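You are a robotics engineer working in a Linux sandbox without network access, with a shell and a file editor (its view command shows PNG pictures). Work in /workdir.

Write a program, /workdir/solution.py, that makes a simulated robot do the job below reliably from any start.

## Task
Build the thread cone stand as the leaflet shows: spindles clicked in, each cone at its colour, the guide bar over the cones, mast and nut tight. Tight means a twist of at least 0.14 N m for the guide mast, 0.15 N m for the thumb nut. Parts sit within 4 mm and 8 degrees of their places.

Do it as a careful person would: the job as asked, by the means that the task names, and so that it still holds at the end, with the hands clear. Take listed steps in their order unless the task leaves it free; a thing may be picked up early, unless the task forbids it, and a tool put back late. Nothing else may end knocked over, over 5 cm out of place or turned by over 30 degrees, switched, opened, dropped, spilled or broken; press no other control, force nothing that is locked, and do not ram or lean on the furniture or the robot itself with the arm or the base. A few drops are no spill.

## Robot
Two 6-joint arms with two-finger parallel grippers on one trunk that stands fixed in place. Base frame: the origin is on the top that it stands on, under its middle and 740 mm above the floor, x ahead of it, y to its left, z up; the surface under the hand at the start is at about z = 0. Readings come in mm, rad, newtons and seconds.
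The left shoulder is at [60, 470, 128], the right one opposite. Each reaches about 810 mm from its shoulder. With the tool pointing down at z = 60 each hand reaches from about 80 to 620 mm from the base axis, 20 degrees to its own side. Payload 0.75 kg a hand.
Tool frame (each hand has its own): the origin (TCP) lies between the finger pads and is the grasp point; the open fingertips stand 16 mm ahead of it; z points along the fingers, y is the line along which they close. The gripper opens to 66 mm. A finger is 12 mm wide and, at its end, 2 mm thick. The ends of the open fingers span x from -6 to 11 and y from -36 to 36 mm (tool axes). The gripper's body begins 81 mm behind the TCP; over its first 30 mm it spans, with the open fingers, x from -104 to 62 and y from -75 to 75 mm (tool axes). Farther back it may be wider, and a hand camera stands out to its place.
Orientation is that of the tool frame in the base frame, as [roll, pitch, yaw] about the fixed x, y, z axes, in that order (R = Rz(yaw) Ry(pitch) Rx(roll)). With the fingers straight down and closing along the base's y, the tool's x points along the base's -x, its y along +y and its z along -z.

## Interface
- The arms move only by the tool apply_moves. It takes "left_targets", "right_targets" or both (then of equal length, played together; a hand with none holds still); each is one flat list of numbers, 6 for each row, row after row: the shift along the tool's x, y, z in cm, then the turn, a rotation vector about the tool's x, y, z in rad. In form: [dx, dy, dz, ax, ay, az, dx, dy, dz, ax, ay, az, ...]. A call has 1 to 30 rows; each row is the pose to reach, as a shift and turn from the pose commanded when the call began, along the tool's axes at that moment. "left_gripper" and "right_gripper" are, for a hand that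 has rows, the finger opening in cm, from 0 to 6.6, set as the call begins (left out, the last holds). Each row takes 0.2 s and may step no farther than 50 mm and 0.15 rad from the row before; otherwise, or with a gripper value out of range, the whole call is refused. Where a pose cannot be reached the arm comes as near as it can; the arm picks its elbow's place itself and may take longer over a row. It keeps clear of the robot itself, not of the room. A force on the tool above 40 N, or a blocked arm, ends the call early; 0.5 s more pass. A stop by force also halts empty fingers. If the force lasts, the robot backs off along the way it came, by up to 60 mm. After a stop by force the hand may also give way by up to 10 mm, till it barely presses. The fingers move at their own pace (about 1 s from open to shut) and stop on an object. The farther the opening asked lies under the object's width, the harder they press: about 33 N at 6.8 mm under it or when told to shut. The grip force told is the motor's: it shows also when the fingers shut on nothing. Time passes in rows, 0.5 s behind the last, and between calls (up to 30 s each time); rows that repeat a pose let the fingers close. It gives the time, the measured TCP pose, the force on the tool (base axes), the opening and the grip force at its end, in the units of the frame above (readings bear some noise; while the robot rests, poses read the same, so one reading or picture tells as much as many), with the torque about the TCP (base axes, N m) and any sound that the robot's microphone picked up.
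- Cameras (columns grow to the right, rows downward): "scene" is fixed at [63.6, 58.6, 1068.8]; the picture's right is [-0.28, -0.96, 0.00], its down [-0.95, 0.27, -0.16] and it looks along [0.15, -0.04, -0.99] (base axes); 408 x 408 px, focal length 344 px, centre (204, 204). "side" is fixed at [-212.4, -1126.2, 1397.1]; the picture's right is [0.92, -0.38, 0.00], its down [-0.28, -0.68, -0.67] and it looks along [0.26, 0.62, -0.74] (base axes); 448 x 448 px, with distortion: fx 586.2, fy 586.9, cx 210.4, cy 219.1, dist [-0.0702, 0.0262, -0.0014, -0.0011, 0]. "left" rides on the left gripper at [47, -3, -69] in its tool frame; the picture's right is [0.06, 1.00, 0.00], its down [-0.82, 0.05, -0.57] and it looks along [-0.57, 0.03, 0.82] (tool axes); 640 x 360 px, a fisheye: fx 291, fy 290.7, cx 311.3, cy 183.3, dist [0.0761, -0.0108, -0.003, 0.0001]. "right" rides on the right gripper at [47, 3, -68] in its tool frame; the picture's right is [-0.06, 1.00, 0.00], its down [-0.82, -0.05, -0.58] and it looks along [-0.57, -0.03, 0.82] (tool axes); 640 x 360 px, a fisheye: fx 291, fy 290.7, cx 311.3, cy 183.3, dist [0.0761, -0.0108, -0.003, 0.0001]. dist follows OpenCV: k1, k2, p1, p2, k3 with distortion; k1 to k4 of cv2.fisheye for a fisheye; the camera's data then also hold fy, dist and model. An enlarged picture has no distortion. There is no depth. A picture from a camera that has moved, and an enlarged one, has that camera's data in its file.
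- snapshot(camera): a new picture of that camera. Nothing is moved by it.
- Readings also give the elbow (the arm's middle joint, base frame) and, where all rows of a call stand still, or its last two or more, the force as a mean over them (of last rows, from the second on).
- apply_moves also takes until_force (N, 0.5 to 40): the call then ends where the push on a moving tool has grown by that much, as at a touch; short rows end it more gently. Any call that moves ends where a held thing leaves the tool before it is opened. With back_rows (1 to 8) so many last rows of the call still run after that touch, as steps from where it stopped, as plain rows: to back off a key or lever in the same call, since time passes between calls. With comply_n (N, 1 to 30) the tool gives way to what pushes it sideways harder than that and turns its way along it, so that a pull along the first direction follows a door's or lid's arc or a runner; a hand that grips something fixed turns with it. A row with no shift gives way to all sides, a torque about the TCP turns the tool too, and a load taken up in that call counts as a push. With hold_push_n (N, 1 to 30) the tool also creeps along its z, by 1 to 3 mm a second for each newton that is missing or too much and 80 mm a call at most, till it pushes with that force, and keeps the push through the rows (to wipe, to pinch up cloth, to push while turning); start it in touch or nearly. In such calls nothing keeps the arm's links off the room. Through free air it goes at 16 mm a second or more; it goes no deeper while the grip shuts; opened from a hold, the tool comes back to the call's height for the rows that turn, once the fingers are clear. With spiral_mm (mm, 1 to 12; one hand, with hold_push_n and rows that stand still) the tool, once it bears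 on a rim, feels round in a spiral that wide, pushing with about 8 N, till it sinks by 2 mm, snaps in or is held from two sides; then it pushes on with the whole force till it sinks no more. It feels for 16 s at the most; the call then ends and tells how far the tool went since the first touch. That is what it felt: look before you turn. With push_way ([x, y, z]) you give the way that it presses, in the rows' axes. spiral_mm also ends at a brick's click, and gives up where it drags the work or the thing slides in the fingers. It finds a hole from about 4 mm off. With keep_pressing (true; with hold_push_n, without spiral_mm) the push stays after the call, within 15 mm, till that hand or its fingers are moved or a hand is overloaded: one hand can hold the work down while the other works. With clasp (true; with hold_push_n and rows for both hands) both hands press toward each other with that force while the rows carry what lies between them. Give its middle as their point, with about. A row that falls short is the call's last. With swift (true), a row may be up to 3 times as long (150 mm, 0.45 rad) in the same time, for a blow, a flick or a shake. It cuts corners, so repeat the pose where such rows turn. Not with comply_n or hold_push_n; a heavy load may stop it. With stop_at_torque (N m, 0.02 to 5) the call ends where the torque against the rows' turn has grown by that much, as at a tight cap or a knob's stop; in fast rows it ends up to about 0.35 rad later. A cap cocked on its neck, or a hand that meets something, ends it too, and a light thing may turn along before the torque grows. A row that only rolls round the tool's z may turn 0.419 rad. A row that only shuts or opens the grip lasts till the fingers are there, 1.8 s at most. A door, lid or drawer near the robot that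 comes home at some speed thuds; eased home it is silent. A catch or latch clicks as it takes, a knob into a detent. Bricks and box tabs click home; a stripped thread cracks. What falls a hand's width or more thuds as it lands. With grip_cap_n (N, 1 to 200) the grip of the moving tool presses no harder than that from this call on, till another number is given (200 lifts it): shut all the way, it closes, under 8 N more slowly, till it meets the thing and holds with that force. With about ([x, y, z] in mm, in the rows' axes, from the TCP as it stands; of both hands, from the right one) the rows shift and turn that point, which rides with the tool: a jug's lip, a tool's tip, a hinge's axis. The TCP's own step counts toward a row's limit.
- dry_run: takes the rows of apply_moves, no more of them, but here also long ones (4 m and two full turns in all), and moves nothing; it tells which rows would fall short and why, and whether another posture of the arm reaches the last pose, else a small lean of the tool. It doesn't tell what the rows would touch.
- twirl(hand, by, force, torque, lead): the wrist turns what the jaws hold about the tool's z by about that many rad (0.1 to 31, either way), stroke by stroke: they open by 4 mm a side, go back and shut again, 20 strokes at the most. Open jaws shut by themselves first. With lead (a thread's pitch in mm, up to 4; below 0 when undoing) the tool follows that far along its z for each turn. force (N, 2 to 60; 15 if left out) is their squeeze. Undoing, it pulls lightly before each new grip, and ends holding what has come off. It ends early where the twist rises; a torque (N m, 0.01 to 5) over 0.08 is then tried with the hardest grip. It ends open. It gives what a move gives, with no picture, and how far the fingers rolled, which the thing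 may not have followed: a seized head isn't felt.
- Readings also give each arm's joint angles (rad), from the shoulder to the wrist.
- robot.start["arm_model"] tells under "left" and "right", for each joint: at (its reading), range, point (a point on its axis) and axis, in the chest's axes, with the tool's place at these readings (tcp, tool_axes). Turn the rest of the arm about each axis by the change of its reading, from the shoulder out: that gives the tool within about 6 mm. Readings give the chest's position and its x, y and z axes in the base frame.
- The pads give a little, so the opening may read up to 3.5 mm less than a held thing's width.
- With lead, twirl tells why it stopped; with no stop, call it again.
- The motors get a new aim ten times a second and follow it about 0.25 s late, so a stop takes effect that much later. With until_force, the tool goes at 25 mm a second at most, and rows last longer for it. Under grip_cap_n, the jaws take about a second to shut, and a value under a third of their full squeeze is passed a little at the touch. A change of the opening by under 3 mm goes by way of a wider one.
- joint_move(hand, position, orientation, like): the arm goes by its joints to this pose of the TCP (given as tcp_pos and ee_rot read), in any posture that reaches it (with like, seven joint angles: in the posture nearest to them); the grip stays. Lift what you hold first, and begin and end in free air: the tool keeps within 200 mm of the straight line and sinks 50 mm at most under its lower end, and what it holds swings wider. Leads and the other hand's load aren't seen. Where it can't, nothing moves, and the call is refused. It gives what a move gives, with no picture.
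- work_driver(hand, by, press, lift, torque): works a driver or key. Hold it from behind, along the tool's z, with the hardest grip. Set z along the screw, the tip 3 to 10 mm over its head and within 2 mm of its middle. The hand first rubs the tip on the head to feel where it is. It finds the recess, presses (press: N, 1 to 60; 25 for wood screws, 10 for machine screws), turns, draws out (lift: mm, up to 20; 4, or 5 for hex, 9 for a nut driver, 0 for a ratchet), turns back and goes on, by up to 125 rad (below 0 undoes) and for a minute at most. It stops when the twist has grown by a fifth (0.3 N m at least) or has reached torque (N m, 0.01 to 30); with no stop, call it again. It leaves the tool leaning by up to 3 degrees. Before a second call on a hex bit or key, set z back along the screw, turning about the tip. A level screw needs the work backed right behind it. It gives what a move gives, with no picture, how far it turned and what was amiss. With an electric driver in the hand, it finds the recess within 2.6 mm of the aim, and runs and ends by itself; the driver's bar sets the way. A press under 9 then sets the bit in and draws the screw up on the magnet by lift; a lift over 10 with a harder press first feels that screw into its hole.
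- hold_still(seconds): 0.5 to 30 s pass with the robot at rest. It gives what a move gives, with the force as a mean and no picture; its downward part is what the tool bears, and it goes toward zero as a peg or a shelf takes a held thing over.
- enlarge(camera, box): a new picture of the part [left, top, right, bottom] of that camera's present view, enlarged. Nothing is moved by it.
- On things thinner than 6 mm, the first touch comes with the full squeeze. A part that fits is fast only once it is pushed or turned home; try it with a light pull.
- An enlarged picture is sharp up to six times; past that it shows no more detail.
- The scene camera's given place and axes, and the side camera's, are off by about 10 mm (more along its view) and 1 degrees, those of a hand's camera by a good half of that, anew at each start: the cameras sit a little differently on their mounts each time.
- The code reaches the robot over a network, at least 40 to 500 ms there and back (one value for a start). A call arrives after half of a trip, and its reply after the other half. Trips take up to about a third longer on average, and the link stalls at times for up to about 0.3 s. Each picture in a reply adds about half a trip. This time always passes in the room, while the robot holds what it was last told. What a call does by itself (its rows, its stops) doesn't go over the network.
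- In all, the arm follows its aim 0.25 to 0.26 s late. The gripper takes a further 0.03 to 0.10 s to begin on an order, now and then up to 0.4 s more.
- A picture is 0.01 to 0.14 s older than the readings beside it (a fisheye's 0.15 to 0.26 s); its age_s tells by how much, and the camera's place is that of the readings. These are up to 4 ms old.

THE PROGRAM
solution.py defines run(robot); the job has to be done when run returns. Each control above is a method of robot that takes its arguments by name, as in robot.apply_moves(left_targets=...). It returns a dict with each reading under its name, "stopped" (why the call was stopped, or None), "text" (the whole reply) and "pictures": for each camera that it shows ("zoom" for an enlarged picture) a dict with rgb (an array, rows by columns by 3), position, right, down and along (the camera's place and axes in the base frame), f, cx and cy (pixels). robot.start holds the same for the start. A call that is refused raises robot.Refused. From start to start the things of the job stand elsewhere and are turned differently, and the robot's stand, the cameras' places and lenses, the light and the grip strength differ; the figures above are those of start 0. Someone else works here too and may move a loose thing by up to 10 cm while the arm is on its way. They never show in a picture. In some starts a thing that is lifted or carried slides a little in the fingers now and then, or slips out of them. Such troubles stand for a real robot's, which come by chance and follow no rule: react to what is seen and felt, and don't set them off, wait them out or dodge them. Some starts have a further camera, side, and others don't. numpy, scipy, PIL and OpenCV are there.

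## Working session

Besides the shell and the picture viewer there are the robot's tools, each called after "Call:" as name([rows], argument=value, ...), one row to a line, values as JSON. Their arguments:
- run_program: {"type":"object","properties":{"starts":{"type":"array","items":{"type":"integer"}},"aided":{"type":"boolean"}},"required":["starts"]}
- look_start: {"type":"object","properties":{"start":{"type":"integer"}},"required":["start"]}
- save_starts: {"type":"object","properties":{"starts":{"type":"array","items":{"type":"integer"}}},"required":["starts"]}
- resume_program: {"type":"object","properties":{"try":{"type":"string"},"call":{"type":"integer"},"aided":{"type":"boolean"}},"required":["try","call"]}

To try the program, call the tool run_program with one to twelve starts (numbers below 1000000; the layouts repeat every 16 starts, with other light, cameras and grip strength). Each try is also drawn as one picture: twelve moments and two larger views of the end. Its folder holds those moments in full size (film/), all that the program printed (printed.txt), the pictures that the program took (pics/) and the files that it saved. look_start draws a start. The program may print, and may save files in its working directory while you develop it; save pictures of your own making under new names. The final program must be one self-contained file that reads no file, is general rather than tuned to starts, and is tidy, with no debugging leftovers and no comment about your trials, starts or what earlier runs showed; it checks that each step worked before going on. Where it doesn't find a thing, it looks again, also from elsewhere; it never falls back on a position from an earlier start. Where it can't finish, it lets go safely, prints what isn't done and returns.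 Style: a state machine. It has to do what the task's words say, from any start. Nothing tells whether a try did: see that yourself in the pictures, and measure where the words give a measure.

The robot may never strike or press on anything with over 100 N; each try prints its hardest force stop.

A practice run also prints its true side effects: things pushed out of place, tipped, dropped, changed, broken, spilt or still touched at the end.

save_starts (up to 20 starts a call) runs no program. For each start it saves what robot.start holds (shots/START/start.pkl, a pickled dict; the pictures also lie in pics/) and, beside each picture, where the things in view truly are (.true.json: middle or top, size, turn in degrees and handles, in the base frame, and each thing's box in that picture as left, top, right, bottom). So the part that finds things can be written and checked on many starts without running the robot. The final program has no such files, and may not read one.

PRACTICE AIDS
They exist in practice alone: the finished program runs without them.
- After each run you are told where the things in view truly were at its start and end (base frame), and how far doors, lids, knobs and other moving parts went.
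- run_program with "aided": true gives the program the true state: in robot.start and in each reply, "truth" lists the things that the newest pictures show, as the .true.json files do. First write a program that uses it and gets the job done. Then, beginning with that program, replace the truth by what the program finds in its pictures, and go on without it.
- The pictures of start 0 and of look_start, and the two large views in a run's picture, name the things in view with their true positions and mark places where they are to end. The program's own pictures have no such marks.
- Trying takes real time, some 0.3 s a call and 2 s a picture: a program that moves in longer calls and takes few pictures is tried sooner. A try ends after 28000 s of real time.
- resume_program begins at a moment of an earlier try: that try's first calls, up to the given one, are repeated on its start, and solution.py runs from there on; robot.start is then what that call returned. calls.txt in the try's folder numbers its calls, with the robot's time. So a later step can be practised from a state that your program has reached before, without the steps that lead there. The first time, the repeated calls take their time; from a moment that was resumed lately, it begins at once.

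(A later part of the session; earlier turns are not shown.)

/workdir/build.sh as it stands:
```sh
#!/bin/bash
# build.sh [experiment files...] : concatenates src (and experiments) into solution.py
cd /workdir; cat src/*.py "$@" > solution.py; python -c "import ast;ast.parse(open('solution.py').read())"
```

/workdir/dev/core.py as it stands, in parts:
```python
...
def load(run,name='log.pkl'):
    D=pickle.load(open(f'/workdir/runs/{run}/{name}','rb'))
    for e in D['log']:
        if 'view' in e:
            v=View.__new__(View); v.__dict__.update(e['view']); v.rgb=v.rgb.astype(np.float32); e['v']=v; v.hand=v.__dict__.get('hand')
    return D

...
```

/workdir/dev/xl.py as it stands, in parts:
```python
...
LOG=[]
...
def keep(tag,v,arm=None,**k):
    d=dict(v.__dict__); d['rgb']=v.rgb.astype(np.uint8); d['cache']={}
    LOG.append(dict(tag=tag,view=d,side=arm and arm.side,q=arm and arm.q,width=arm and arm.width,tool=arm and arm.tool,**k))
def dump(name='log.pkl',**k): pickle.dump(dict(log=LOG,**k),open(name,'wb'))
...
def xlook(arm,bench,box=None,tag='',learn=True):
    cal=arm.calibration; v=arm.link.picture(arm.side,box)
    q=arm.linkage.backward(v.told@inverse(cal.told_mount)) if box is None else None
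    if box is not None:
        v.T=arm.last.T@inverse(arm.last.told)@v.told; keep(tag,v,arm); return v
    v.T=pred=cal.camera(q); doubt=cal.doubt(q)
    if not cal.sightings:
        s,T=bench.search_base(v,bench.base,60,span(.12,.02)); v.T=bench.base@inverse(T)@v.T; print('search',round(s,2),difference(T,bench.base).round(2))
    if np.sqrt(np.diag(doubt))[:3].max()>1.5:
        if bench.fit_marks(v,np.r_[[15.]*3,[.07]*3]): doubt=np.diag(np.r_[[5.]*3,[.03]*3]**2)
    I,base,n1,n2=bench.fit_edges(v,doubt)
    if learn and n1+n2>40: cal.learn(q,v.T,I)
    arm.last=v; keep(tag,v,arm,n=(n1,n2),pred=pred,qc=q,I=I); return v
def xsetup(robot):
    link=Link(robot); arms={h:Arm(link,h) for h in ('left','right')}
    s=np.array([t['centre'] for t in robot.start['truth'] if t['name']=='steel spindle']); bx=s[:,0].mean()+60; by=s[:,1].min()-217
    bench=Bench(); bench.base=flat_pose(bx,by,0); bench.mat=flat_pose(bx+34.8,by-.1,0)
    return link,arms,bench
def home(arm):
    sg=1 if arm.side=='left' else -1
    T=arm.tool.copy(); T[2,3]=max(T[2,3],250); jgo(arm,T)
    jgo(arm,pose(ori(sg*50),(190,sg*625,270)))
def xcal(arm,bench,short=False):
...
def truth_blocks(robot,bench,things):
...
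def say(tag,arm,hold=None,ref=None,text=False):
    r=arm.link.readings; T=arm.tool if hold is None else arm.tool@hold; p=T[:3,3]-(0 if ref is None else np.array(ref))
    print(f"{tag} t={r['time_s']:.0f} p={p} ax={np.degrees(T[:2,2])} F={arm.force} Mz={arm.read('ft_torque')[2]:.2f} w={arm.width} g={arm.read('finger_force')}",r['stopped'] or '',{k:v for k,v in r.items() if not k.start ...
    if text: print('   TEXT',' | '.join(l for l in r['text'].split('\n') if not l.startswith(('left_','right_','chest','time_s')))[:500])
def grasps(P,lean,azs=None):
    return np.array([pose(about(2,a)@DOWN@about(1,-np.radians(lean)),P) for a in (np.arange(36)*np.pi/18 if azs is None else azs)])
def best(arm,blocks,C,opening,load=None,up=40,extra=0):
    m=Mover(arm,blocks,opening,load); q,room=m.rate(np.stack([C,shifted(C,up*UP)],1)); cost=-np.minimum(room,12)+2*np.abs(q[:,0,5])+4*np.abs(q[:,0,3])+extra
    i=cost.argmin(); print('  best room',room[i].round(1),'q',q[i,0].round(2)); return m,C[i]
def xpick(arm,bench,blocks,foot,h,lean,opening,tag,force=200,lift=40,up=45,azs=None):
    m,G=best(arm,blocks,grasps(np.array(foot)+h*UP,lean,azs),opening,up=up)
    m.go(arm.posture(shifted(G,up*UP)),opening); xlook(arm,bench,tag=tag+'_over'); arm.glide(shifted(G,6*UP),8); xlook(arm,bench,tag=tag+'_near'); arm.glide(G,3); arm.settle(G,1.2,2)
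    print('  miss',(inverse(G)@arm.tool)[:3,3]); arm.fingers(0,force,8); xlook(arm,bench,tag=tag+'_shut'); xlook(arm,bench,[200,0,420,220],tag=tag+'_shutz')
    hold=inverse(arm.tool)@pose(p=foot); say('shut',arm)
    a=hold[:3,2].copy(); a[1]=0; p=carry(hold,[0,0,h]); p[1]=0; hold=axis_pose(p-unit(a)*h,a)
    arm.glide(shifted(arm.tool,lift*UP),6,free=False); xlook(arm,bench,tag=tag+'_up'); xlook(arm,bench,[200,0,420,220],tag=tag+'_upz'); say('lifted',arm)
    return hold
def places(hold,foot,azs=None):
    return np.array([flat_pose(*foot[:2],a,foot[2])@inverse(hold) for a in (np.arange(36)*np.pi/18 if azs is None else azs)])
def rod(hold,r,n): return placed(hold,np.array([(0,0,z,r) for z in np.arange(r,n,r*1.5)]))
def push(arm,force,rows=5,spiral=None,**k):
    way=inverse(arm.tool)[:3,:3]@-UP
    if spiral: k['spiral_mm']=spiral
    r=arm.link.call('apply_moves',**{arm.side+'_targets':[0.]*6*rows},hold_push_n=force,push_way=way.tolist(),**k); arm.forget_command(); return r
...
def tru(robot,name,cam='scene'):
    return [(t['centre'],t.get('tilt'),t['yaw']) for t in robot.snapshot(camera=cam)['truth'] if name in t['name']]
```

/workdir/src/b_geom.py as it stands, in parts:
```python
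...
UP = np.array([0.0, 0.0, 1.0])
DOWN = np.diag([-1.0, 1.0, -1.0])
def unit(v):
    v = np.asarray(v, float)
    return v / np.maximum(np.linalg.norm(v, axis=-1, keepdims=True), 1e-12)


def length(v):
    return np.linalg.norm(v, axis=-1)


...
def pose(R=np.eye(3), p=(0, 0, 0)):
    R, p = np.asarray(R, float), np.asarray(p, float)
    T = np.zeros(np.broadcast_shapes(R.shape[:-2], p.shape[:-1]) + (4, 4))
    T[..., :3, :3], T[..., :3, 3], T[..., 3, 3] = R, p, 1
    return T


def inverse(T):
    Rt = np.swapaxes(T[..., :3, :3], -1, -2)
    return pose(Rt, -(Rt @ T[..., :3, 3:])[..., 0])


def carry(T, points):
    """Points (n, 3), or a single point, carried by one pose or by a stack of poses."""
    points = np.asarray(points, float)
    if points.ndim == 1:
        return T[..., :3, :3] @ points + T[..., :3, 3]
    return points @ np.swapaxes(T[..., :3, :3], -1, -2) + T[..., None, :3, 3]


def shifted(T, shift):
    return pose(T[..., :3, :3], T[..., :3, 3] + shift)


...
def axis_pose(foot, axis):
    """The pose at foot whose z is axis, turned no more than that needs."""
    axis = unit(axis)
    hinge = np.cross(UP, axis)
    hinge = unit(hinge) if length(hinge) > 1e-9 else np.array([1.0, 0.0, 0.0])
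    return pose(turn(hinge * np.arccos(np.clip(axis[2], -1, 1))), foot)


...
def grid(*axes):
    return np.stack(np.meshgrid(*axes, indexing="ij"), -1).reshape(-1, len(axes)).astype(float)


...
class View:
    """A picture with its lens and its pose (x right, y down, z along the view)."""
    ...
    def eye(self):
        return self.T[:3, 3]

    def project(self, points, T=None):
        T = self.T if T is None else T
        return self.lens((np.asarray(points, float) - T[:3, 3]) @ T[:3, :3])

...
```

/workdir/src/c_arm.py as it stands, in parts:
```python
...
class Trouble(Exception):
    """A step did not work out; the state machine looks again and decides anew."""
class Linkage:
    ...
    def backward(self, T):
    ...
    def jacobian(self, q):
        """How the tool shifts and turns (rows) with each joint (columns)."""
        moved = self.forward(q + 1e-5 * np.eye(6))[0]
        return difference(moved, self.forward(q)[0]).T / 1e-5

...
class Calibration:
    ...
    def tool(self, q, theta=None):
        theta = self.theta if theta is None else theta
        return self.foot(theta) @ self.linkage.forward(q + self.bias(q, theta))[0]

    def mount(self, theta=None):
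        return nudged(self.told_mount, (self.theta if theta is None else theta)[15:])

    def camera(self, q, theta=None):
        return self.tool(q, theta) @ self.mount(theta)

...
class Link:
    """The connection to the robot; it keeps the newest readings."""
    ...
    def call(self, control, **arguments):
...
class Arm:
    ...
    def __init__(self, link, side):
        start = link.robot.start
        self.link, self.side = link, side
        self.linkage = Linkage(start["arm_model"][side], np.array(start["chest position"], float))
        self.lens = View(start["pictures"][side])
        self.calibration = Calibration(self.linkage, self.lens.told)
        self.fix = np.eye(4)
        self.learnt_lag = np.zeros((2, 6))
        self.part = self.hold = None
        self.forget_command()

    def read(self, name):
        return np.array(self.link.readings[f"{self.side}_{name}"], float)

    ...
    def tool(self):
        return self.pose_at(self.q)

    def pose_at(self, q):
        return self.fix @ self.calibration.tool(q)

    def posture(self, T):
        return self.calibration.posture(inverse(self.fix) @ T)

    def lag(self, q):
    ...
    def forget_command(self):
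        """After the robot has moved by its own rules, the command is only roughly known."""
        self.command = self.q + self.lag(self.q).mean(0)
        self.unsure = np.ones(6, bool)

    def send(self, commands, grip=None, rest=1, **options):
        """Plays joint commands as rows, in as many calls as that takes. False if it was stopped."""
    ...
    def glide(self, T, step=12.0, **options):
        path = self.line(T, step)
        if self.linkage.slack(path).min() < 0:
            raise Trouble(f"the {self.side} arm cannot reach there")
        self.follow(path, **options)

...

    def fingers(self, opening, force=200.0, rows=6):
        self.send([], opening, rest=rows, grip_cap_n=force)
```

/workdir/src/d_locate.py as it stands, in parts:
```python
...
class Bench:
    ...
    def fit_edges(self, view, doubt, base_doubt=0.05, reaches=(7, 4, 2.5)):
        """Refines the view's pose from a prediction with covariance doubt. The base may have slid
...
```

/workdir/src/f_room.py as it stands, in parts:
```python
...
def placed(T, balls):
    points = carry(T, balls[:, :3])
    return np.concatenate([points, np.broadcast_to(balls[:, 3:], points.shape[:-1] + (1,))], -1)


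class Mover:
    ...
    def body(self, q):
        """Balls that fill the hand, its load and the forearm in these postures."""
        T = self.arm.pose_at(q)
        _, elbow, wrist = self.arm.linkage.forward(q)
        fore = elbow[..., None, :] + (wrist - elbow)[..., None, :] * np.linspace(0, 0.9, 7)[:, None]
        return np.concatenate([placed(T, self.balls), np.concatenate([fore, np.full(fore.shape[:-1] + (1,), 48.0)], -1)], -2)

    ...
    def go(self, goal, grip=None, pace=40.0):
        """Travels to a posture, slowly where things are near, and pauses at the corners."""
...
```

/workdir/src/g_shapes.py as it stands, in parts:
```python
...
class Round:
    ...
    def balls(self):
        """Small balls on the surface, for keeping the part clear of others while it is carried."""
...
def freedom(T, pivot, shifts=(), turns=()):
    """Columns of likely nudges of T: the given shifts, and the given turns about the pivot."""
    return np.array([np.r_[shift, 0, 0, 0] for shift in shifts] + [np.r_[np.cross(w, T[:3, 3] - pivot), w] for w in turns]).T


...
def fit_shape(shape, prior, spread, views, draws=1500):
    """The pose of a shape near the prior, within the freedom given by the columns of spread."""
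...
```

```bash
cd /workdir; python - <<'E'
s=open('/workdir/src/c_arm.py').read()
s=s.replace("        self.fix = np.eye(4)\n","").replace("""        return self.pose_at(self.q)

    def pose_at(self, q):
        return self.fix @ self.calibration.tool(q)

    def posture(self, T):
        return self.calibration.posture(inverse(self.fix) @ T)
""","""        return self.calibration.tool(self.q)

    def posture(self, T):
        return self.calibration.posture(T)

    def posture_in(self, view):
        \"\"\"The posture at which a picture was taken; finer than the joints' readings.\"\"\"
        return self.linkage.backward(view.told @ inverse(self.calibration.told_mount))
""")
s=s.replace("""    def fingers(self""","""    def trim(self, q, point, error, axis):
        \"\"\"A small step from the posture q that shifts a carried point by error[:3] and turns the axis
        by error[3:]. The wrist sticks and jumps, so it is left still unless the axis leans.\"\"\"
        J = self.linkage.jacobian(q)
        J[:3] += np.cross(J[3:].T, point - self.calibration.tool(q)[:3, 3]).T
        if length(error[3:]) > 0.022:
            across = np.eye(3) if axis is None else np.eye(3) - np.outer(axis, axis)
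            step = np.linalg.lstsq(np.r_[J[:3], 300 * across @ J[3:], 8 * np.eye(6)], np.r_[error[:3], 300 * error[3:], np.zeros(6)], rcond=None)[0]
        else:
            step = np.r_[np.linalg.lstsq(np.r_[J[:3, :3], 12 * np.eye(3)], np.r_[error[:3], 0, 0, 0], rcond=None)[0], 0, 0, 0]
        back, forth = self.lag(q)
        middle, edge = (back + forth) / 2, 0.3 * (forth - back)
        lag = self.command - q
        lag = np.where(step > 0, np.maximum(lag, middle + edge), np.minimum(lag, middle - edge))
        moves = np.abs(step) * np.maximum(length(J[:3].T), 100) > 0.25
        if not self.send([np.where(moves, q + 0.9 * step + lag, self.command)]):
            raise Trouble(f"the {self.side} arm was stopped")

    def fingers(self""")
open('/workdir/src/c_arm.py','w').write(s)
s=open('/workdir/src/f_room.py').read()
s=s.replace("self.arm.pose_at(q)","self.arm.calibration.tool(q)")
open('/workdir/src/f_room.py','w').write(s)
s=open('/workdir/dev/xl.py').read()
s=s.replace("{k:v for k,v in r.items() if not k.startswith(('left_','right_','chest'))","{k:v for k,v in r.items() if not k.startswith(('left','right','chest','stopped'))").replace("r['stopped'] or ''","(r['stopped'] or '')[:70]")
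s=s.replace("not l.startswith(('left_','right_','chest','time_s'))","not l.startswith(('left','right','chest','time_s'))")
s=s.replace("    arm.last=v; keep(","    v.hand=(v.T@inverse(cal.mount()),arm.width); v.q=q; arm.last=v; keep(").replace("v.T=arm.last.T@inverse(arm.last.told)@v.told;","v.T=arm.last.T@inverse(arm.last.told)@v.told; v.hand=arm.last.hand;")
s=s.replace("    link=Link(robot); arms","    robot=Counter(robot); link=Link(robot); arms")
s=s.replace("    if learn and n1","    if learn and n1").replace("    I,base,n1,n2=bench.fit_edges(v,doubt)","    if not learn: doubt=doubt+np.diag(np.r_[[2.]*3,[.01]*3]**2)\n    I,base,n1,n2=bench.fit_edges(v,doubt)")
s+='''
class Counter:
    def __init__(s,robot,n=0): s.__dict__.update(_r=robot,n=n,start=robot.start,Refused=robot.Refused)
    def __getattr__(s,name):
        f=getattr(s._r,name)
        def g(**k):
            s.n+=1; return f(**k)
        return g
def checkpoint(name,link,state):
    G=globals(); named={id(v):k for k,v in G.items() if (isinstance(v,type) and v.__module__==View.__module__) or (k.isupper() and type(v).__module__==View.__module__)}
    class P(pickle.Pickler):
        def persistent_id(s,o):
            if o is link.robot: return '@robot'
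            if isinstance(o,dict) and 'edges' in o and isinstance(o['edges'],np.ndarray): return '@cache'
            return named.get(id(o))
    with open(f'ck_{name}.pkl','wb') as f: pickle.dump(link.robot.n,f); P(f).dump(state)
    print('checkpoint',name,link.robot.n)
def restore(path,robot):
    with open(path,'rb') as f:
        c=Counter(robot,pickle.load(f))
        class U(pickle.Unpickler):
            def persistent_load(s,k): return c if k=='@robot' else {} if k=='@cache' else globals()[k]
        return U(f).load()
def xzoom(arm,bench,shape,T,tag,z0=0,z1=None,pad=6):
    z1=shape.height if z1 is None else z1; r=shape.radius+pad
    uv=arm.last.project(carry(T,grid([-r,r],[-r,r],[z0,z1]))); lo=np.clip(uv.min(0),0,[600,320]); hi=np.clip(uv.max(0),40,[640,360])
    return xlook(arm,bench,[*lo,*hi],tag=tag)
def xhold(arm,bench,shape,hold,tag,z1=None,wide=1):
    v=xlook(arm,bench,tag=tag,learn=False); tool=v.hand[0]; T=tool@hold; z=xzoom(arm,bench,shape,T,tag+'z',0,z1); R=tool[:3,:3]
    L=freedom(T,carry(tool,[0,0,6]),(R*[1*wide,.5,1.5*wide]).T,(R*[.01,.02*wide,0]).T[:2])
    T2,s,L2=fit_shape(shape,T,L,[z]); LOG[-1].update(T=T2,shape=[k for k,o in globals().items() if o is shape][0]); h2=inverse(tool)@T2
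    print('  hold',tag,'score %.2f'%s,'moved',h2[:3,3]-hold[:3,3],np.degrees(h2[:3,2]-hold[:3,2]),'sd',np.round(length(L2[:3]),2).tolist()); return h2
def xalign(arm,bench,hold,target,tol=.45,tries=10,ztol=1.2):
    E=[]
    for i in range(tries):
        v=xlook(arm,bench,tag='al',learn=False); LOG.pop(); T=v.hand[0]@hold; e=np.r_[np.array(target)-T[:3,3],np.cross(T[:3,2],UP)]; E.append(f'{e[:3]}{np.degrees(length(e[3:])):.1f}')
        if length(e[:2])<tol and abs(e[2])<ztol and length(e[3:])<.03: break
        if abs(e[2])<.6*ztol: e[2]=0
        arm.trim(v.q,T[:3,3],e,UP)
    print('  align',*E)
def sink(arm,d,force=4,step=1.2):
    q=arm.q; J=arm.linkage.jacobian(q); dq=np.array([0,-d/J[2,1],0,0,0,0]); n=int(d/step)+1
    c=arm.command.copy(); c[1]=max(c[1],q[1]+arm.lag(q)[1,1]-.003)
    return arm.send([c+dq*(i+1)/n for i in range(n)],until_force=force)
'''
open('/workdir/dev/xl.py','w').write(s)
E
cat > dev/x5.py <<'E'
def run(robot):
    link,arms,bench=xsetup(robot); bx,by=bench.base[:2,3]; robot=link.robot
    for a in arms.values(): home(a)
    th=robot.snapshot(camera='scene')['truth']
    def get(n): return [t for t in th if n in t['name']]
    a=arms['left']; xcal(a,bench)
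    checkpoint('cal',link,(link,arms,bench,th))
    try:
        mast=get('mast')[0]; B=truth_blocks(robot,bench,[t for t in th if t is not mast])
        hold=xpick(a,bench,B,(*mast['centre'][:2],9),146,0,45,'mast',up=50,lift=50)
        hold=xhold(a,bench,MAST,hold,'h0')
        ref=(bx,by,25)
        m,G=best(a,B,places(hold,(bx,by,41)),45,rod(hold,12,167),up=20)
        m.go(a.posture(shifted(G,20*UP))); a.glide(G,4); hold=xhold(a,bench,MAST,hold,'h1')
        xalign(a,bench,hold,(bx,by,39))
        sink(a,8); say('touch',a,hold,ref); h2=xhold(a,bench,MAST,hold,'h2'); print((a.last.hand[0]@h2)[:3,3]-ref,tru(robot,'mast','left'))
        checkpoint('on',link,(link,arms,bench,th,hold))
        push(a,6,8); say('push',a,hold,ref); h2=xhold(a,bench,MAST,hold,'h3'); print((a.last.hand[0]@h2)[:3,3]-ref,tru(robot,'mast','left'))
        for by_ in (-2.5,2.5,2.5):
            link.call('apply_moves',left_targets=np.array([[0,0,0,0,0,by_*(i+1)/12] for i in range(12)]).ravel().tolist(),hold_push_n=6); a.forget_command(); say('turn',a,hold,ref,True)
            h2=xhold(a,bench,MAST,hold,'h4',wide=2); print((a.last.hand[0]@h2)[:3,3]-ref,tru(robot,'mast','left'))
    finally: dump()
E
./build.sh dev/xl.py dev/x5.py
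```

```text
(no output)
```

Call:
run_program(starts=[4], aided=true)

```text
start 4: the program ran to its end; ended at 107 s after 65 calls; force stops 0; side effects: cs mast is still touched; picture: runs/013_start4/film.png
truly, at the start (base frame, mm): cone adapter middle [491.0, 309.0, 26.0], turned -25.0 degrees; cone adapter middle [343.0, 454.0, 26.0], turned 137.0 degrees; cone adapter middle [340.0, 389.0, 26.0], turned 25.0 degrees; cone adapter middle [115.0, 344.0, 17.0], turned -176.0 degrees; overlocker cone middle [123.0, -311.0, 41.0], turned -87.0 degrees; overlocker cone middle [365.0, -244.0, 50.0], turned -22.0 degrees; overlocker cone middle [282.0, -202.0, 50.0], turned 35.0 degrees; overlocker cone middle [350.0, -165.0, 50.0], turned -90.0 degrees; thread guide bar middle [455.0, 50.0, 24.0], turned -90.0 degrees; steel spindle middle [260.0, 412.0, 53.0], turned -90.0 degrees; steel spindle middle [260.0, 367.0, 53.0], turned -90.0 degrees; steel spindle middle [260.0, 322.0, 53.0], turned -90.0 degrees; steel spindle middle [260.0, 277.0, 53.0], turned -90.0 degrees; guide mast middle [440.0, 250.0, 93.0], turned -90.0 degrees; thumb nut middle [475.0, -138.0, 17.0], turned -176.0 degrees; cone stand base middle [320.0, 60.0, 23.0], turned -90.0 degrees
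truly, at the end (base frame, mm): cone adapter middle [491.0, 309.0, 26.0], turned -25.0 degrees; cone adapter middle [343.0, 454.0, 26.0], turned 137.0 degrees; cone adapter middle [340.0, 389.0, 26.0], turned 25.0 degrees; cone adapter middle [115.0, 344.0, 17.0], turned -176.0 degrees; overlocker cone middle [123.0, -311.0, 41.0], turned -87.0 degrees; overlocker cone middle [365.0, -244.0, 50.0], turned -22.0 degrees; overlocker cone middle [282.0, -202.0, 50.0], turned 35.0 degrees; overlocker cone middle [350.0, -165.0, 50.0], turned -90.0 degrees; thread guide bar middle [455.0, 50.0, 24.0], turned -90.0 degrees; steel spindle middle [260.0, 412.0, 53.0], turned -90.0 degrees; steel spindle middle [260.0, 367.0, 53.0], turned -90.0 degrees; steel spindle middle [260.0, 322.0, 53.0], turned -90.0 degrees; steel spindle middle [260.0, 277.0, 53.0], turned -90.0 degrees; guide mast middle [317.0, 60.0, 114.0], turned 82.0 degrees; thumb nut middle [475.0, -138.0, 17.0], turned -176.0 degrees; cone stand base middle [320.0, 60.0, 24.0], turned -90.0 degrees
search 0.79 [  1.6 -19.9   0.    0.    0.    0.1]
left pred 1.4 (36, 89)
checkpoint cal 18
  best room 3.3 q [-0.5  0.3  1.4 -0.   1.4  2. ]
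  miss [ 1.2 -0.  -0.2]
shut t=60 p=[441.2 251.  155.1] ax=[0.1 0.1] F=[ 2.3 -1.7 -0.1] Mz=0.03 w=23.2 g=29.8  
lifted t=64 p=[440.5 250.6 203.3] ax=[-0.2 -0. ] F=[ 0.3  0.  -6.5] Mz=0.02 w=23.2 g=30.5  
  hold h0 score 0.62 moved [-1.5  2.2 -0.4] [ 0.1 -0.6  0. ] sd [0.08, 0.07, 0.08]
  best room 16.0 q [-1.   0.4  1.1 -0.   1.6 -0.1]
  hold h1 score 0.63 moved [ 0.2 -0.2  0.4] [-0.1  0.1 -0. ] sd [0.07, 0.08, 0.08]
  align [ 1.3 -2.2  0.2]0.3 [ 0.  -0.9 -1.2]0.1 [-0.2 -0.4 -1.5]0.1 [-0.2 -0.2 -0.6]0.0
touch t=86 p=[ 1.3 -1.2 11.4] ax=[ 0.  -0.2] F=[ 1.5 -1.1 -1.9] Mz=0.00 w=23.2 g=30.0 stopped in row 5 (left hand): the force on the tool changed by as much 
  hold h2 score 0.63 moved [-0.  -0.1  0. ] [-0.  0. -0.] sd [0.07, 0.08, 0.08]
[ 0.7 -1.  11.7] [([320.0, 59.0, 120.0], 0, 0.0)]
checkpoint on 49
push t=90 p=[ 1.7 -0.7  4.5] ax=[-0.1 -0.2] F=[-0.6  1.3  4.6] Mz=-0.03 w=23.2 g=29.8  
  hold h3 score 0.62 moved [ 0.2 -0.3 -0. ] [ 0.1  0.1 -0. ] sd [0.07, 0.09, 0.08]
[ 0.5 -0.2  5.3] [([320.0, 60.0, 114.0], 0, 0.0)]
turn t=95 p=[ -1.4 -10.    1. ] ax=[-0.1  1.5] F=[  7.3 -15.6  10.4] Mz=-0.41 w=21.1 g=29.9  
   TEXT 
  hold h4 score 0.60 moved [-9.7  0.6 -4. ] [ 1.7 -0.3  0. ] sd [0.05, 0.09, 0.09]
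[-0.4  0.8  5.3] [([320.0, 60.0, 114.0], 0, 3.0)]
turn t=100 p=[-1.3  7.4  1.7] ax=[ 0.3 -1.3] F=[-8.9 17.7  0.2] Mz=0.05 w=20.8 g=30.0  
   TEXT 
  hold h4 score 0.65 moved [-8.5 -2.1 -4.1] [1.  0.9 0. ] sd [0.08, 0.09, 0.08]
[ 0.8 -0.3  5.1] [([321.0, 60.0, 114.0], 1, -137.0)]
turn t=105 p=[ 1.8 -9.4  1.3] ax=[-0.4  1.9] F=[  7.  -12.4   5.8] Mz=0.13 w=20.8 g=30.2  
   TEXT 
  hold h4 score 0.36 moved [-6.2 -4.6 -2.6] [1.5 1.8 0. ] sd [0.11, 0.07, 0.14]
[-1.8 -0.5  3.7] [([317.0, 60.0, 114.0], 1, 82.0)]
```

```bash
cd /workdir
cat > dev/x6.py <<'E'
def run(robot):
    link,arms,bench,th,hold=restore('/workdir/runs/013_start4/ck_on.pkl',robot); robot=link.robot; a=arms['left']; bx,by=bench.base[:2,3]; ref=(bx,by,25)
    try:
        push(a,6,8); say('push',a,hold,ref); 
        a.fingers(40); say('open',a,None,ref); print(tru(robot,'mast','left'))
        a.glide(shifted(a.tool,8*UP),3); xalign(a,bench,pose(DOWN),(bx,by,25+146+2),.6)
        checkpoint('tw',link,(link,arms,bench,th,hold))
        for i in range(3):
            r=link.call('twirl',hand='left',by=15,force=20,torque=0.2,lead=1.25); say('twirl',a,None,ref,True); 
            v=xlook(a,bench,tag='tw',learn=False); T=pose(p=(bx,by,27)); z=xzoom(a,bench,MAST,T,'twz'); T,s,_=fit_shape(MAST,T,freedom(T,T[:3,3],np.diag([1,1,3.]),np.eye(3)[:2]*.01),[z]); print(T[:3,3]-ref,np.degrees(T[:2,2]),s,v.hand[0][:3,3]-ref,tru(robot,'mast','left'))
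    finally: dump()
E
./build.sh dev/xl.py dev/x6.py
```

```text
(no output)
```

Call:
resume_program(try="013_start4", call=49, aided=true)

```text
start 4: the program ran to its end; ended at 323 s after 23 calls; force stops 0; side effects: none; picture: runs/014_start4/film.png
truly, at the start (base frame, mm): cone adapter middle [491.0, 309.0, 26.0], turned -25.0 degrees; cone adapter middle [343.0, 454.0, 26.0], turned 137.0 degrees; cone adapter middle [340.0, 389.0, 26.0], turned 25.0 degrees; cone adapter middle [115.0, 344.0, 17.0], turned -176.0 degrees; overlocker cone middle [123.0, -311.0, 41.0], turned -87.0 degrees; overlocker cone middle [365.0, -244.0, 50.0], turned -22.0 degrees; overlocker cone middle [282.0, -202.0, 50.0], turned 35.0 degrees; overlocker cone middle [350.0, -165.0, 50.0], turned -90.0 degrees; thread guide bar middle [455.0, 50.0, 24.0], turned -90.0 degrees; steel spindle middle [260.0, 412.0, 53.0], turned -90.0 degrees; steel spindle middle [260.0, 367.0, 53.0], turned -90.0 degrees; steel spindle middle [260.0, 322.0, 53.0], turned -90.0 degrees; steel spindle middle [260.0, 277.0, 53.0], turned -90.0 degrees; guide mast middle [440.0, 250.0, 93.0], turned -90.0 degrees; thumb nut middle [475.0, -138.0, 17.0], turned -176.0 degrees; cone stand base middle [320.0, 60.0, 23.0], turned -90.0 degrees
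truly, at the end (base frame, mm): cone adapter middle [491.0, 309.0, 26.0], turned -25.0 degrees; cone adapter middle [343.0, 454.0, 26.0], turned 137.0 degrees; cone adapter middle [340.0, 389.0, 26.0], turned 25.0 degrees; cone adapter middle [115.0, 344.0, 17.0], turned -176.0 degrees; overlocker cone middle [123.0, -311.0, 41.0], turned -87.0 degrees; overlocker cone middle [365.0, -244.0, 50.0], turned -22.0 degrees; overlocker cone middle [282.0, -202.0, 50.0], turned 35.0 degrees; overlocker cone middle [350.0, -165.0, 50.0], turned -90.0 degrees; thread guide bar middle [455.0, 50.0, 24.0], turned -90.0 degrees; steel spindle middle [260.0, 412.0, 53.0], turned -90.0 degrees; steel spindle middle [260.0, 367.0, 53.0], turned -90.0 degrees; steel spindle middle [260.0, 322.0, 53.0], turned -90.0 degrees; steel spindle middle [260.0, 277.0, 53.0], turned -90.0 degrees; guide mast middle [320.0, 60.0, 109.0], turned 34.0 degrees; thumb nut middle [475.0, -138.0, 17.0], turned -176.0 degrees; cone stand base middle [320.0, 60.0, 23.0], turned -90.0 degrees
push t=90 p=[ 1.7 -0.7  5.1] ax=[-0.1 -0.2] F=[-0.7  1.5  4.6] Mz=-0.04 w=23.2 g=30.3  
open t=92 p=[ -0.5  -0.1 150.1] ax=[-0.4  0. ] F=[ 0.6 -0.5  2.8] Mz=-0.02 w=40.2 g=0.1  
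[([320.0, 60.0, 114.0], 0, 0.0)]
  align [ 1.5 -0.3 -7.7]0.5 [0.1 0.3 1.8]1.2 [0.4 0.6 1.6]1.2 [0.1 0.5 1.2]1.1
checkpoint tw 60
twirl t=176 p=[  0.5  -1.6 114. ] ax=[-0.   1.3] F=[-1.   2.1  0.2] Mz=-0.02 w=15.1 g=18.9 the grip shut on nothing {'fingers rolled': 4.398, 'strokes': 4}
   TEXT fingers rolled: 4.398 | strokes: 4 | stopped: the grip shut on nothing
[-0.4  0.   4.5] [ 0.3 -0.1] 0.622068338144911 [  1.4   0.7 114.4] [([320.0, 60.0, 113.0], 0, 109.0)]
twirl t=243 p=[ -0.6  -0.1 108.5] ax=[-0.2  1.8] F=[-1.4  2.8 -1.7] Mz=0.00 w=65.9 g=0.1  {'fingers rolled': 12.741, 'strokes': 5}
   TEXT fingers rolled: 12.741 | strokes: 5
[-0.5 -0.1  1.8] [ 0.4 -0.1] 0.6853556478716856 [ -0.1   1.5 108.8] [([320.0, 60.0, 110.0], 0, 97.0)]
twirl t=321 p=[ -0.4  -3.1 100.5] ax=[-0.3  1.7] F=[ 0.3 -0.3 -0.8] Mz=-0.02 w=65.9 g=0.0  {'fingers rolled': 7.435, 'strokes': 4}
   TEXT fingers rolled: 7.435 | strokes: 4
[-0.5 -0.1  0.1] [ 0.3 -0.2] 0.6538547469876237 [  0.2  -1.4 100.9] [([320.0, 60.0, 109.0], 0, 34.0)]
```

```bash
cd /workdir
python - <<'E'
s=open('/workdir/src/c_arm.py').read()
a=s.index("        if length(error[3:]) > 0.022:"); b=s.index("        back, forth = self.lag(q)\n        middle")
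s=s[:a]+'''        if axis is not None:
            J[3:] -= np.outer(axis, axis) @ J[3:]
        step = np.r_[np.linalg.lstsq(np.r_[J[:3, :3], 12 * np.eye(3)], np.r_[error[:3], 0, 0, 0], rcond=None)[0], 0, 0, 0]
        if length(error[3:] - J[3:] @ step) > 0.017:
            step = np.linalg.lstsq(np.r_[J[:3], 300 * J[3:], 8 * np.eye(6)], np.r_[error[:3], 300 * error[3:], np.zeros(6)], rcond=None)[0]
'''+s[b:]
open('/workdir/src/c_arm.py','w').write(s)
E
cat >> dev/xl.py <<'E'
def spin(arm,to,step=.13,**k):
    c=arm.command.copy(); n=int(abs(to-c[5])/step)+1; rows=np.tile(c,(n,1)); rows[:,5]=np.linspace(c[5],to,n+1)[1:]
    ok=arm.send(rows,**k)
    if not ok: arm.command[:5]=c[:5]
    return ok
E
cat > dev/x6.py <<'E'
def run(robot):
    link,arms,bench,th,hold=restore('/workdir/runs/014_start4/ck_tw.pkl',robot); robot=link.robot; a=arms['left']; bx,by=bench.base[:2,3]; ref=(bx,by,25)
    def where():
        v=xlook(a,bench,tag='tw',learn=False); T=pose(p=(bx,by,27)); z=xzoom(a,bench,MAST,T,'twz'); T,s,_=fit_shape(MAST,T,freedom(T,T[:3,3],np.diag([1,1,3.]),np.eye(3)[:2]*.01),[z]); print('   ',T[:3,3]-ref,np.degrees(T[:2,2]),round(s,2),v.hand[0][:3,3]-ref,tru(robot,'mast','left'))
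    try:
        for i in range(7):
            spin(a,-2.8); a.fingers(0,rows=5); say('grip',a,None,ref); ok=spin(a,2.8,stop_at_torque=.1); say(f'turned {a.q[5]:.2f}',a,None,ref); 
            if not ok: break
            a.fingers(36,rows=3); where()
        print(link.readings['text'][-400:]); checkpoint('seat',link,(link,arms,bench,th,hold)); L=[]
        for i in range(25):
            if a.command[5]>2.9: break
            spin(a,a.command[5]+.04); L.append(f"{a.q[5]:.3f}:{a.read('ft_torque')[2]:.2f}"); 
            if 'sound' in link.readings['text']: print(link.readings['text'][-200:])
        print(*L); say('end',a,None,ref); where()
    finally: dump()
E
./build.sh dev/xl.py dev/x6.py; head -3 runs/014_start4/calls.txt; tail -2 runs/014_start4/calls.txt
```

```text
1 1.3 s apply_moves
2 5.8 s apply_moves
3 7.2 s apply_moves
71 322.0 s enlarge
72 322.7 s snapshot
```

Call:
resume_program(try="014_start4", call=60, aided=true)

```text
start 4: the program ran to its end; ended at 254 s after 67 calls; force stops 0; side effects: cs mast is still touched; picture: runs/015_start4/film.png
truly, at the start (base frame, mm): cone adapter middle [491.0, 309.0, 26.0], turned -25.0 degrees; cone adapter middle [343.0, 454.0, 26.0], turned 137.0 degrees; cone adapter middle [340.0, 389.0, 26.0], turned 25.0 degrees; cone adapter middle [115.0, 344.0, 17.0], turned -176.0 degrees; overlocker cone middle [123.0, -311.0, 41.0], turned -87.0 degrees; overlocker cone middle [365.0, -244.0, 50.0], turned -22.0 degrees; overlocker cone middle [282.0, -202.0, 50.0], turned 35.0 degrees; overlocker cone middle [350.0, -165.0, 50.0], turned -90.0 degrees; thread guide bar middle [455.0, 50.0, 24.0], turned -90.0 degrees; steel spindle middle [260.0, 412.0, 53.0], turned -90.0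 degrees; steel spindle middle [260.0, 367.0, 53.0], turned -90.0 degrees; steel spindle middle [260.0, 322.0, 53.0], turned -90.0 degrees; steel spindle middle [260.0, 277.0, 53.0], turned -90.0 degrees; guide mast middle [440.0, 250.0, 93.0], turned -90.0 degrees; thumb nut middle [475.0, -138.0, 17.0], turned -176.0 degrees; cone stand base middle [320.0, 60.0, 23.0], turned -90.0 degrees
truly, at the end (base frame, mm): cone adapter middle [491.0, 309.0, 26.0], turned -25.0 degrees; cone adapter middle [343.0, 454.0, 26.0], turned 137.0 degrees; cone adapter middle [340.0, 389.0, 26.0], turned 25.0 degrees; cone adapter middle [115.0, 344.0, 17.0], turned -176.0 degrees; overlocker cone middle [123.0, -311.0, 41.0], turned -87.0 degrees; overlocker cone middle [365.0, -244.0, 50.0], turned -22.0 degrees; overlocker cone middle [282.0, -202.0, 50.0], turned 35.0 degrees; overlocker cone middle [350.0, -165.0, 50.0], turned -90.0 degrees; thread guide bar middle [455.0, 50.0, 24.0], turned -90.0 degrees; steel spindle middle [260.0, 413.0, 53.0], turned -90.0 degrees; steel spindle middle [260.0, 368.0, 53.0], turned -90.0 degrees; steel spindle middle [260.0, 323.0, 53.0], turned -90.0 degrees; steel spindle middle [260.0, 278.0, 53.0], turned -90.0 degrees; guide mast middle [320.0, 60.0, 109.0], turned 0.0 degrees; thumb nut middle [475.0, -138.0, 17.0], turned -176.0 degrees; cone stand base middle [320.0, 60.0, 23.0], turned -90.0 degrees
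grip t=108 p=[ -0.1  -2.3 147.6] ax=[-0.8  0.8] F=[ 2.3 -4.3  1.9] Mz=-0.04 w=23.2 g=29.8  
turned 2.79 t=118 p=[  0.5  -1.5 147.1] ax=[-0.9  0.9] F=[-1.1  0.2 -0.9] Mz=0.01 w=23.2 g=29.6  
    [-0.6  0.   4. ] [ 0.2 -0.2] 0.65 [  1.5  -0.3 147.7] [([320.0, 60.0, 113.0], 0, 39.0)]
grip t=135 p=[  0.4  -1.6 147.7] ax=[-0.8  0.7] F=[-1.6  1.4 -0.2] Mz=-0.04 w=23.2 g=30.0  
turned 2.80 t=145 p=[  0.5  -1.5 147.7] ax=[-0.9  0.9] F=[-3.5  4.3 -2.7] Mz=0.06 w=23.2 g=30.2  
    [-0.6  0.   2.9] [ 0.1 -0.1] 0.68 [  1.1  -0.2 147.9] [([320.0, 60.0, 111.0], 0, 77.0)]
grip t=162 p=[  0.4  -1.5 147.6] ax=[-0.9  0.8] F=[-1.6  1.3  0.2] Mz=0.02 w=23.2 g=29.4  
turned 2.80 t=172 p=[  0.6  -1.7 148.3] ax=[-0.8  0.8] F=[ 0.8 -1.8  0.2] Mz=0.06 w=23.2 g=29.8  
    [-0.6 -0.   1.8] [ 0.2 -0.1] 0.66 [  1.1  -0.1 148.4] [([320.0, 60.0, 110.0], 0, 116.0)]
grip t=188 p=[  0.7  -2.1 148.3] ax=[-0.7  0.5] F=[ 1.  -2.5  0.7] Mz=-0.06 w=23.2 g=30.2  
turned 2.80 t=199 p=[  1.2  -1.9 148.3] ax=[-0.6  0.6] F=[ 2.2 -3.8  0.8] Mz=0.03 w=23.2 g=30.5  
    [-0.6  0.1  0.6] [ 0.2 -0.2] 0.66 [  1.3  -0.8 148.4] [([320.0, 60.0, 109.0], 0, 157.0)]
grip t=216 p=[  0.6  -1.6 149.5] ax=[-0.8  0.5] F=[ 1.9 -4.1  2.6] Mz=-0.01 w=23.2 g=30.5  
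turned -0.30 t=221 p=[  0.3  -1.3 149.3] ax=[-0.8  0.6] F=[ 1.4 -2.3  3.1] Mz=-0.15 w=23.2 g=29.9 stopped in row 21 (left hand): the torque grew by the amount asked; th 
right_finger_force: 0.0
right_joint angles: [-0.867, -0.517, 0.0, 1.918, 0.0, 1.749, 0.002]
right_elbow: [-3.0, -395.9, 417.9]
left joints allow a turn about the tool's z of: [3.316, -2.618]
chest position: [-0.0, 0.0, 128.1]
chest axes: [[1.0, 0.0, 0.0], [0.0, 1.0, 0.0], [0.0, 0.0, 1.0]]
stopped in row 21 (left hand): the torque grew by the amount asked; the commanded pose is now the measured one
checkpoint seat 99
-0.300:0.16 -0.253:0.17 -0.218:0.22 -0.182:0.27 -0.138:0.24 -0.101:0.22 -0.059:0.29 -0.019:0.25 0.014:0.30 0.051:0.37 0.098:0.33 0.138:0.28 0.178:0.27 0.222:0.24 0.260:0.26 0.295:0.28 0.337:0.31 0.372:0.37 0.414:0.34 0.456:0.29 0.499:0.26 0.548:0.21 0.581:0.22 0.620:0.28 0.660:0.32
end t=252 p=[  0.5  -0.7 149.6] ax=[-0.8  0.8] F=[-0.6 -0.7 -0.2] Mz=0.32 w=23.2 g=29.9  
    [ 0.3 -0.8  0. ] [0.  0.3] 0.63 [ -0.2   0.6 149.5] [([320.0, 60.0, 109.0], 0, 0.0)]
```

```bash
cd /workdir
cat >> dev/xl.py <<'E'
def xfind(arm,bench,shape,T,tag,sd=(2,2,.5),rot=.01,z0=0):
    v=xlook(arm,bench,tag=tag); v.T=arm.calibration.camera(v.q); z=xzoom(arm,bench,shape,T,tag+'z',z0)
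    if z0: 
        old=z.hidden; z.hidden=lambda P: old(P)|(P[:,2]<T[2,3]+z0)
    T2,s,L=fit_shape(shape,T,freedom(T,T[:3,3],np.diag(sd),np.eye(3)[:2]*rot),[z]); LOG[-1].update(T=T2,shape=[k for k,o in globals().items() if o is shape][0])
    print('  find',tag,'%.2f'%s,T2[:3,3]-T[:3,3],np.degrees(T2[:2,2])); return T2
GP=np.array([1.5,0,6])
def grips(h,lean,n=36,gp=GP): return grasps(h*UP,lean,np.arange(n)*2*np.pi/n)@pose(p=-gp)
def xpick2(arm,bench,blocks,shape,T,h,lean,opening,tag,force=200,lift=40,up=45,gp=GP,C=None,**k):
    C=grips(h,lean,gp=gp) if C is None else C
    m,G=best(arm,blocks,T@C,opening,up=up); g=inverse(T)@G
    m.go(arm.posture(shifted(G,up*UP)),opening); T=xfind(arm,bench,shape,T,tag+'_over',**k); G=T@g
    arm.glide(shifted(G,4*UP),6); xalign(arm,bench,pose(DOWN)@np.eye(4) if 0 else inverse(G)@pose(p=G[:3,3]),G[:3,3],.8,4,1.0)
    before=arm.last.hand[0]; arm.fingers(0,force,6); say('shut',arm); hold=inverse(before)@T
    a=hold[:3,2].copy(); a[1]=0; p=carry(hold,[0,0,h]); p[1]=0; hold=pose(axis_pose(p,a)[:3,:3]@inverse(axis_pose(p,hold[:3,2]))[:3,:3]@hold[:3,:3],p-unit(a)*h)
    arm.glide(shifted(arm.tool,lift*UP),4,free=False); say('lifted',arm)
    return xhold(arm,bench,shape,hold,tag+'_up')
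E
cat > dev/x7.py <<'E'
def run(robot):
    link,arms,bench,th,hold=restore('/workdir/runs/015_start4/ck_seat.pkl',robot); robot=link.robot; a=arms['left']; bx,by=bench.base[:2,3]
    def get(n): return [t for t in th if n in t['name']]
    try:
        spin(a,a.command[5]+.2,.05); a.fingers(45); a.glide(shifted(a.tool,60*UP),6); get('mast')[0].update(centre=[bx,by,109],foot_top_z=[25,192])
        for k,(y,h,lean) in enumerate(((-118,50,35),(-50,62,-25),(50,62,20),(118,66,0))):
            t=sorted([t for t in get('spindle') if t['centre'][0]<bx-30],key=lambda t:t['centre'][1])[0]; B=truth_blocks(robot,bench,[o for o in th if o is not t])
            hold=xpick2(a,bench,B,SPINDLE,pose(p=(*t['centre'][:2],13)),h,lean,24,f's{k}',lift=30,up=30,sd=(.5,.5,.3),rot=.03,z0=17)
            ref=(bx,by+y,25); m,G=best(a,B,places(hold,(bx,by+y,31)),24,placed(hold,SPINDLE.balls())[2:],up=20)
            m.go(a.posture(shifted(G,20*UP))); a.glide(G,4); hold=xhold(a,bench,SPINDLE,hold,f's{k}_h1')
            xalign(a,bench,hold,(bx,by+y,27.5))
            sink(a,9,3); say('touch',a,hold,ref); v=xlook(a,bench,tag='t',learn=False); xzoom(a,bench,SPINDLE,v.hand[0]@hold,f's{k}_tz',0,30); print('   ',(v.hand[0]@hold)[:3,3]-ref)
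            for f in (6,12,20):
                push(a,f,6); say(f'push{f}',a,hold,ref)
                if 'click' in link.readings['text']: print(link.readings['text'][-150:]); break
            v=xlook(a,bench,tag='t',learn=False); xzoom(a,bench,SPINDLE,v.hand[0]@hold,f's{k}_pz',0,30); print('   ',(v.hand[0]@hold)[:3,3]-ref)
            a.fingers(24); a.glide(shifted(a.tool,50*UP),5); print([x for x in tru(robot,'spindle','left') if abs(x[0][1]-by-y)<20]); t.update(centre=[bx,by+y,53])
        checkpoint('sp',link,(link,arms,bench,th,hold))
    finally: dump()
E
./build.sh dev/xl.py dev/x7.py
```

```text
(no output)
```

Call:
resume_program(try="015_start4", call=99, aided=true)

```text
start 4: the program crashed; ended at 306 s after 56 calls; force stops 0; side effects: none; picture: runs/016_start4/film.png
truly, at the start (base frame, mm): cone adapter middle [491.0, 309.0, 26.0], turned -25.0 degrees; cone adapter middle [343.0, 454.0, 26.0], turned 137.0 degrees; cone adapter middle [340.0, 389.0, 26.0], turned 25.0 degrees; cone adapter middle [115.0, 344.0, 17.0], turned -176.0 degrees; overlocker cone middle [123.0, -311.0, 41.0], turned -87.0 degrees; overlocker cone middle [365.0, -244.0, 50.0], turned -22.0 degrees; overlocker cone middle [282.0, -202.0, 50.0], turned 35.0 degrees; overlocker cone middle [350.0, -165.0, 50.0], turned -90.0 degrees; thread guide bar middle [455.0, 50.0, 24.0], turned -90.0 degrees; steel spindle middle [260.0, 412.0, 53.0], turned -90.0 degrees; steel spindle middle [260.0, 367.0, 53.0], turned -90.0 degrees; steel spindle middle [260.0, 322.0, 53.0], turned -90.0 degrees; steel spindle middle [260.0, 277.0, 53.0], turned -90.0 degrees; guide mast middle [440.0, 250.0, 93.0], turned -90.0 degrees; thumb nut middle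 [475.0, -138.0, 17.0], turned -176.0 degrees; cone stand base middle [320.0, 60.0, 23.0], turned -90.0 degrees
truly, at the end (base frame, mm): cone adapter middle [491.0, 309.0, 26.0], turned -25.0 degrees; cone adapter middle [343.0, 454.0, 26.0], turned 137.0 degrees; cone adapter middle [340.0, 389.0, 26.0], turned 25.0 degrees; cone adapter middle [115.0, 344.0, 17.0], turned -176.0 degrees; overlocker cone middle [123.0, -311.0, 41.0], turned -87.0 degrees; overlocker cone middle [365.0, -244.0, 50.0], turned -22.0 degrees; overlocker cone middle [282.0, -202.0, 50.0], turned 35.0 degrees; overlocker cone middle [350.0, -165.0, 50.0], turned -90.0 degrees; thread guide bar middle [455.0, 50.0, 24.0], turned -90.0 degrees; steel spindle middle [260.0, 412.0, 53.0], turned -90.0 degrees; steel spindle middle [260.0, 367.0, 53.0], turned -90.0 degrees; steel spindle middle [260.0, 322.0, 53.0], turned -90.0 degrees; steel spindle middle [320.0, -58.0, 54.0], turned 85.0 degrees; guide mast middle [320.0, 60.0, 109.0], turned 7.0 degrees; thumb nut middle [475.0, -138.0, 17.0], turned -176.0 degrees; cone stand base middle [320.0, 60.0, 23.0], turned -90.0 degrees
  best room 11.7 q [-0.7  0.3  1.9 -0.1  1.6  2.9]
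  find s0_over 0.74 [-0.1 -0.2 -0.2] [ 1.1 -0.6]
  align [-1.6 -2.8 -5.2]0.2 [-0.5 -3.   0.1]0.7 [ 1.1 -0.3  0.8]0.8 [-0.9 -0.6  0.3]0.6
shut t=251 p=[261.6 274.8  67.6] ax=[-29.   17.7] F=[ 4.9 -4.1 -0.4] Mz=0.02 w=4.9 g=30.1  
lifted t=253 p=[260.2 275.8  96.5] ax=[-28.8  17.4] F=[-0.1 -0.8 -3.3] Mz=0.01 w=4.9 g=30.3  
  hold s0_up score 0.70 moved [ 0.2  0.8 -1. ] [-0.5  0.   0.3] sd [0.13, 0.08, 0.09]
  best room 18.3 q [-1.3  0.6  1.3  0.6  0.9 -1.3]
  hold s0_h1 score 0.73 moved [ 0.1 -0.1  0.6] [-0.2  0.2  0.1] sd [0.13, 0.07, 0.05]
  align [ 2.3 -2.7 -1.5]0.4 [ 1.6 -3.2  2.3]0.6 [ 0.8 -1.1  1.2]0.4 [-0.5  0.6 -0.6]0.5 [ 0.8 -2.4  2.7]0.6 [ 1.7 -1.8  1.7]0.4 [ 1.7 -0.7  1.1]0.4 [ 0.9  0.9 -1. ]0.5 [ 0.9 -2.3  2.9]0.3 [ 1.  -2.3  3. ]0.4
touch t=292 p=[0.6 2.6 0.1] ax=[ 0.7 -0.5] F=[-1.6  6.3 -2.1] Mz=-0.10 w=4.9 g=29.3 stopped in row 8 (left hand): the force on the tool changed by as much 
    [-0.8  2.8  0.6]
push6 t=295 p=[ 1.8 -0.7 -9. ] ax=[ 0.6 -0.2] F=[-1.3  3.8  1.1] Mz=0.12 w=4.9 g=30.2  
push12 t=297 p=[  5.8  -3.5 -12.9] ax=[-0.5  0.2] F=[-1.7  3.5  9. ] Mz=0.10 w=4.6 g=30.1  
push20 t=299 p=[ 11.1  -6.8 -14.9] ax=[-1.6  0.8] F=[-1.5  6.7 16.4] Mz=0.07 w=5.1 g=30.1  
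    [ 10.3  -5.7 -15.1]
[([320.0, -58.0, 54.0], 0, 85.0)]
  best room 23.5 q [-0.7  0.1  2.1 -0.   1.4 -0.1]
Traceback (most recent call last):
  File "solution.py", line 1295, in run
    hold=xpick2(a,bench,B,SPINDLE,pose(p=(*t['centre'][:2],13)),h,lean,24,f's{k}',lift=30,up=30,sd=(.5,.5,.3),rot=.03,z0=17)
  File "solution.py", line 1282, in xpick2
    m.go(arm.posture(shifted(G,up*UP)),opening); T=xfind(arm,bench,shape,T,tag+'_over',**k); G=T@g
    ~~~~^^^^^^^^^^^^^^^^^^^^^^^^^^^^^^^^^^^^^^^
  File "solution.py", line 913, in go
    corners, rows = self.route(goal), []
                    ~~~~~~~~~~^^^^^^
  File "solution.py", line 909, in route
    raise Trouble(f"the {self.arm.side} arm finds no free way")
<run_path>.Trouble: the left arm finds no free way
```

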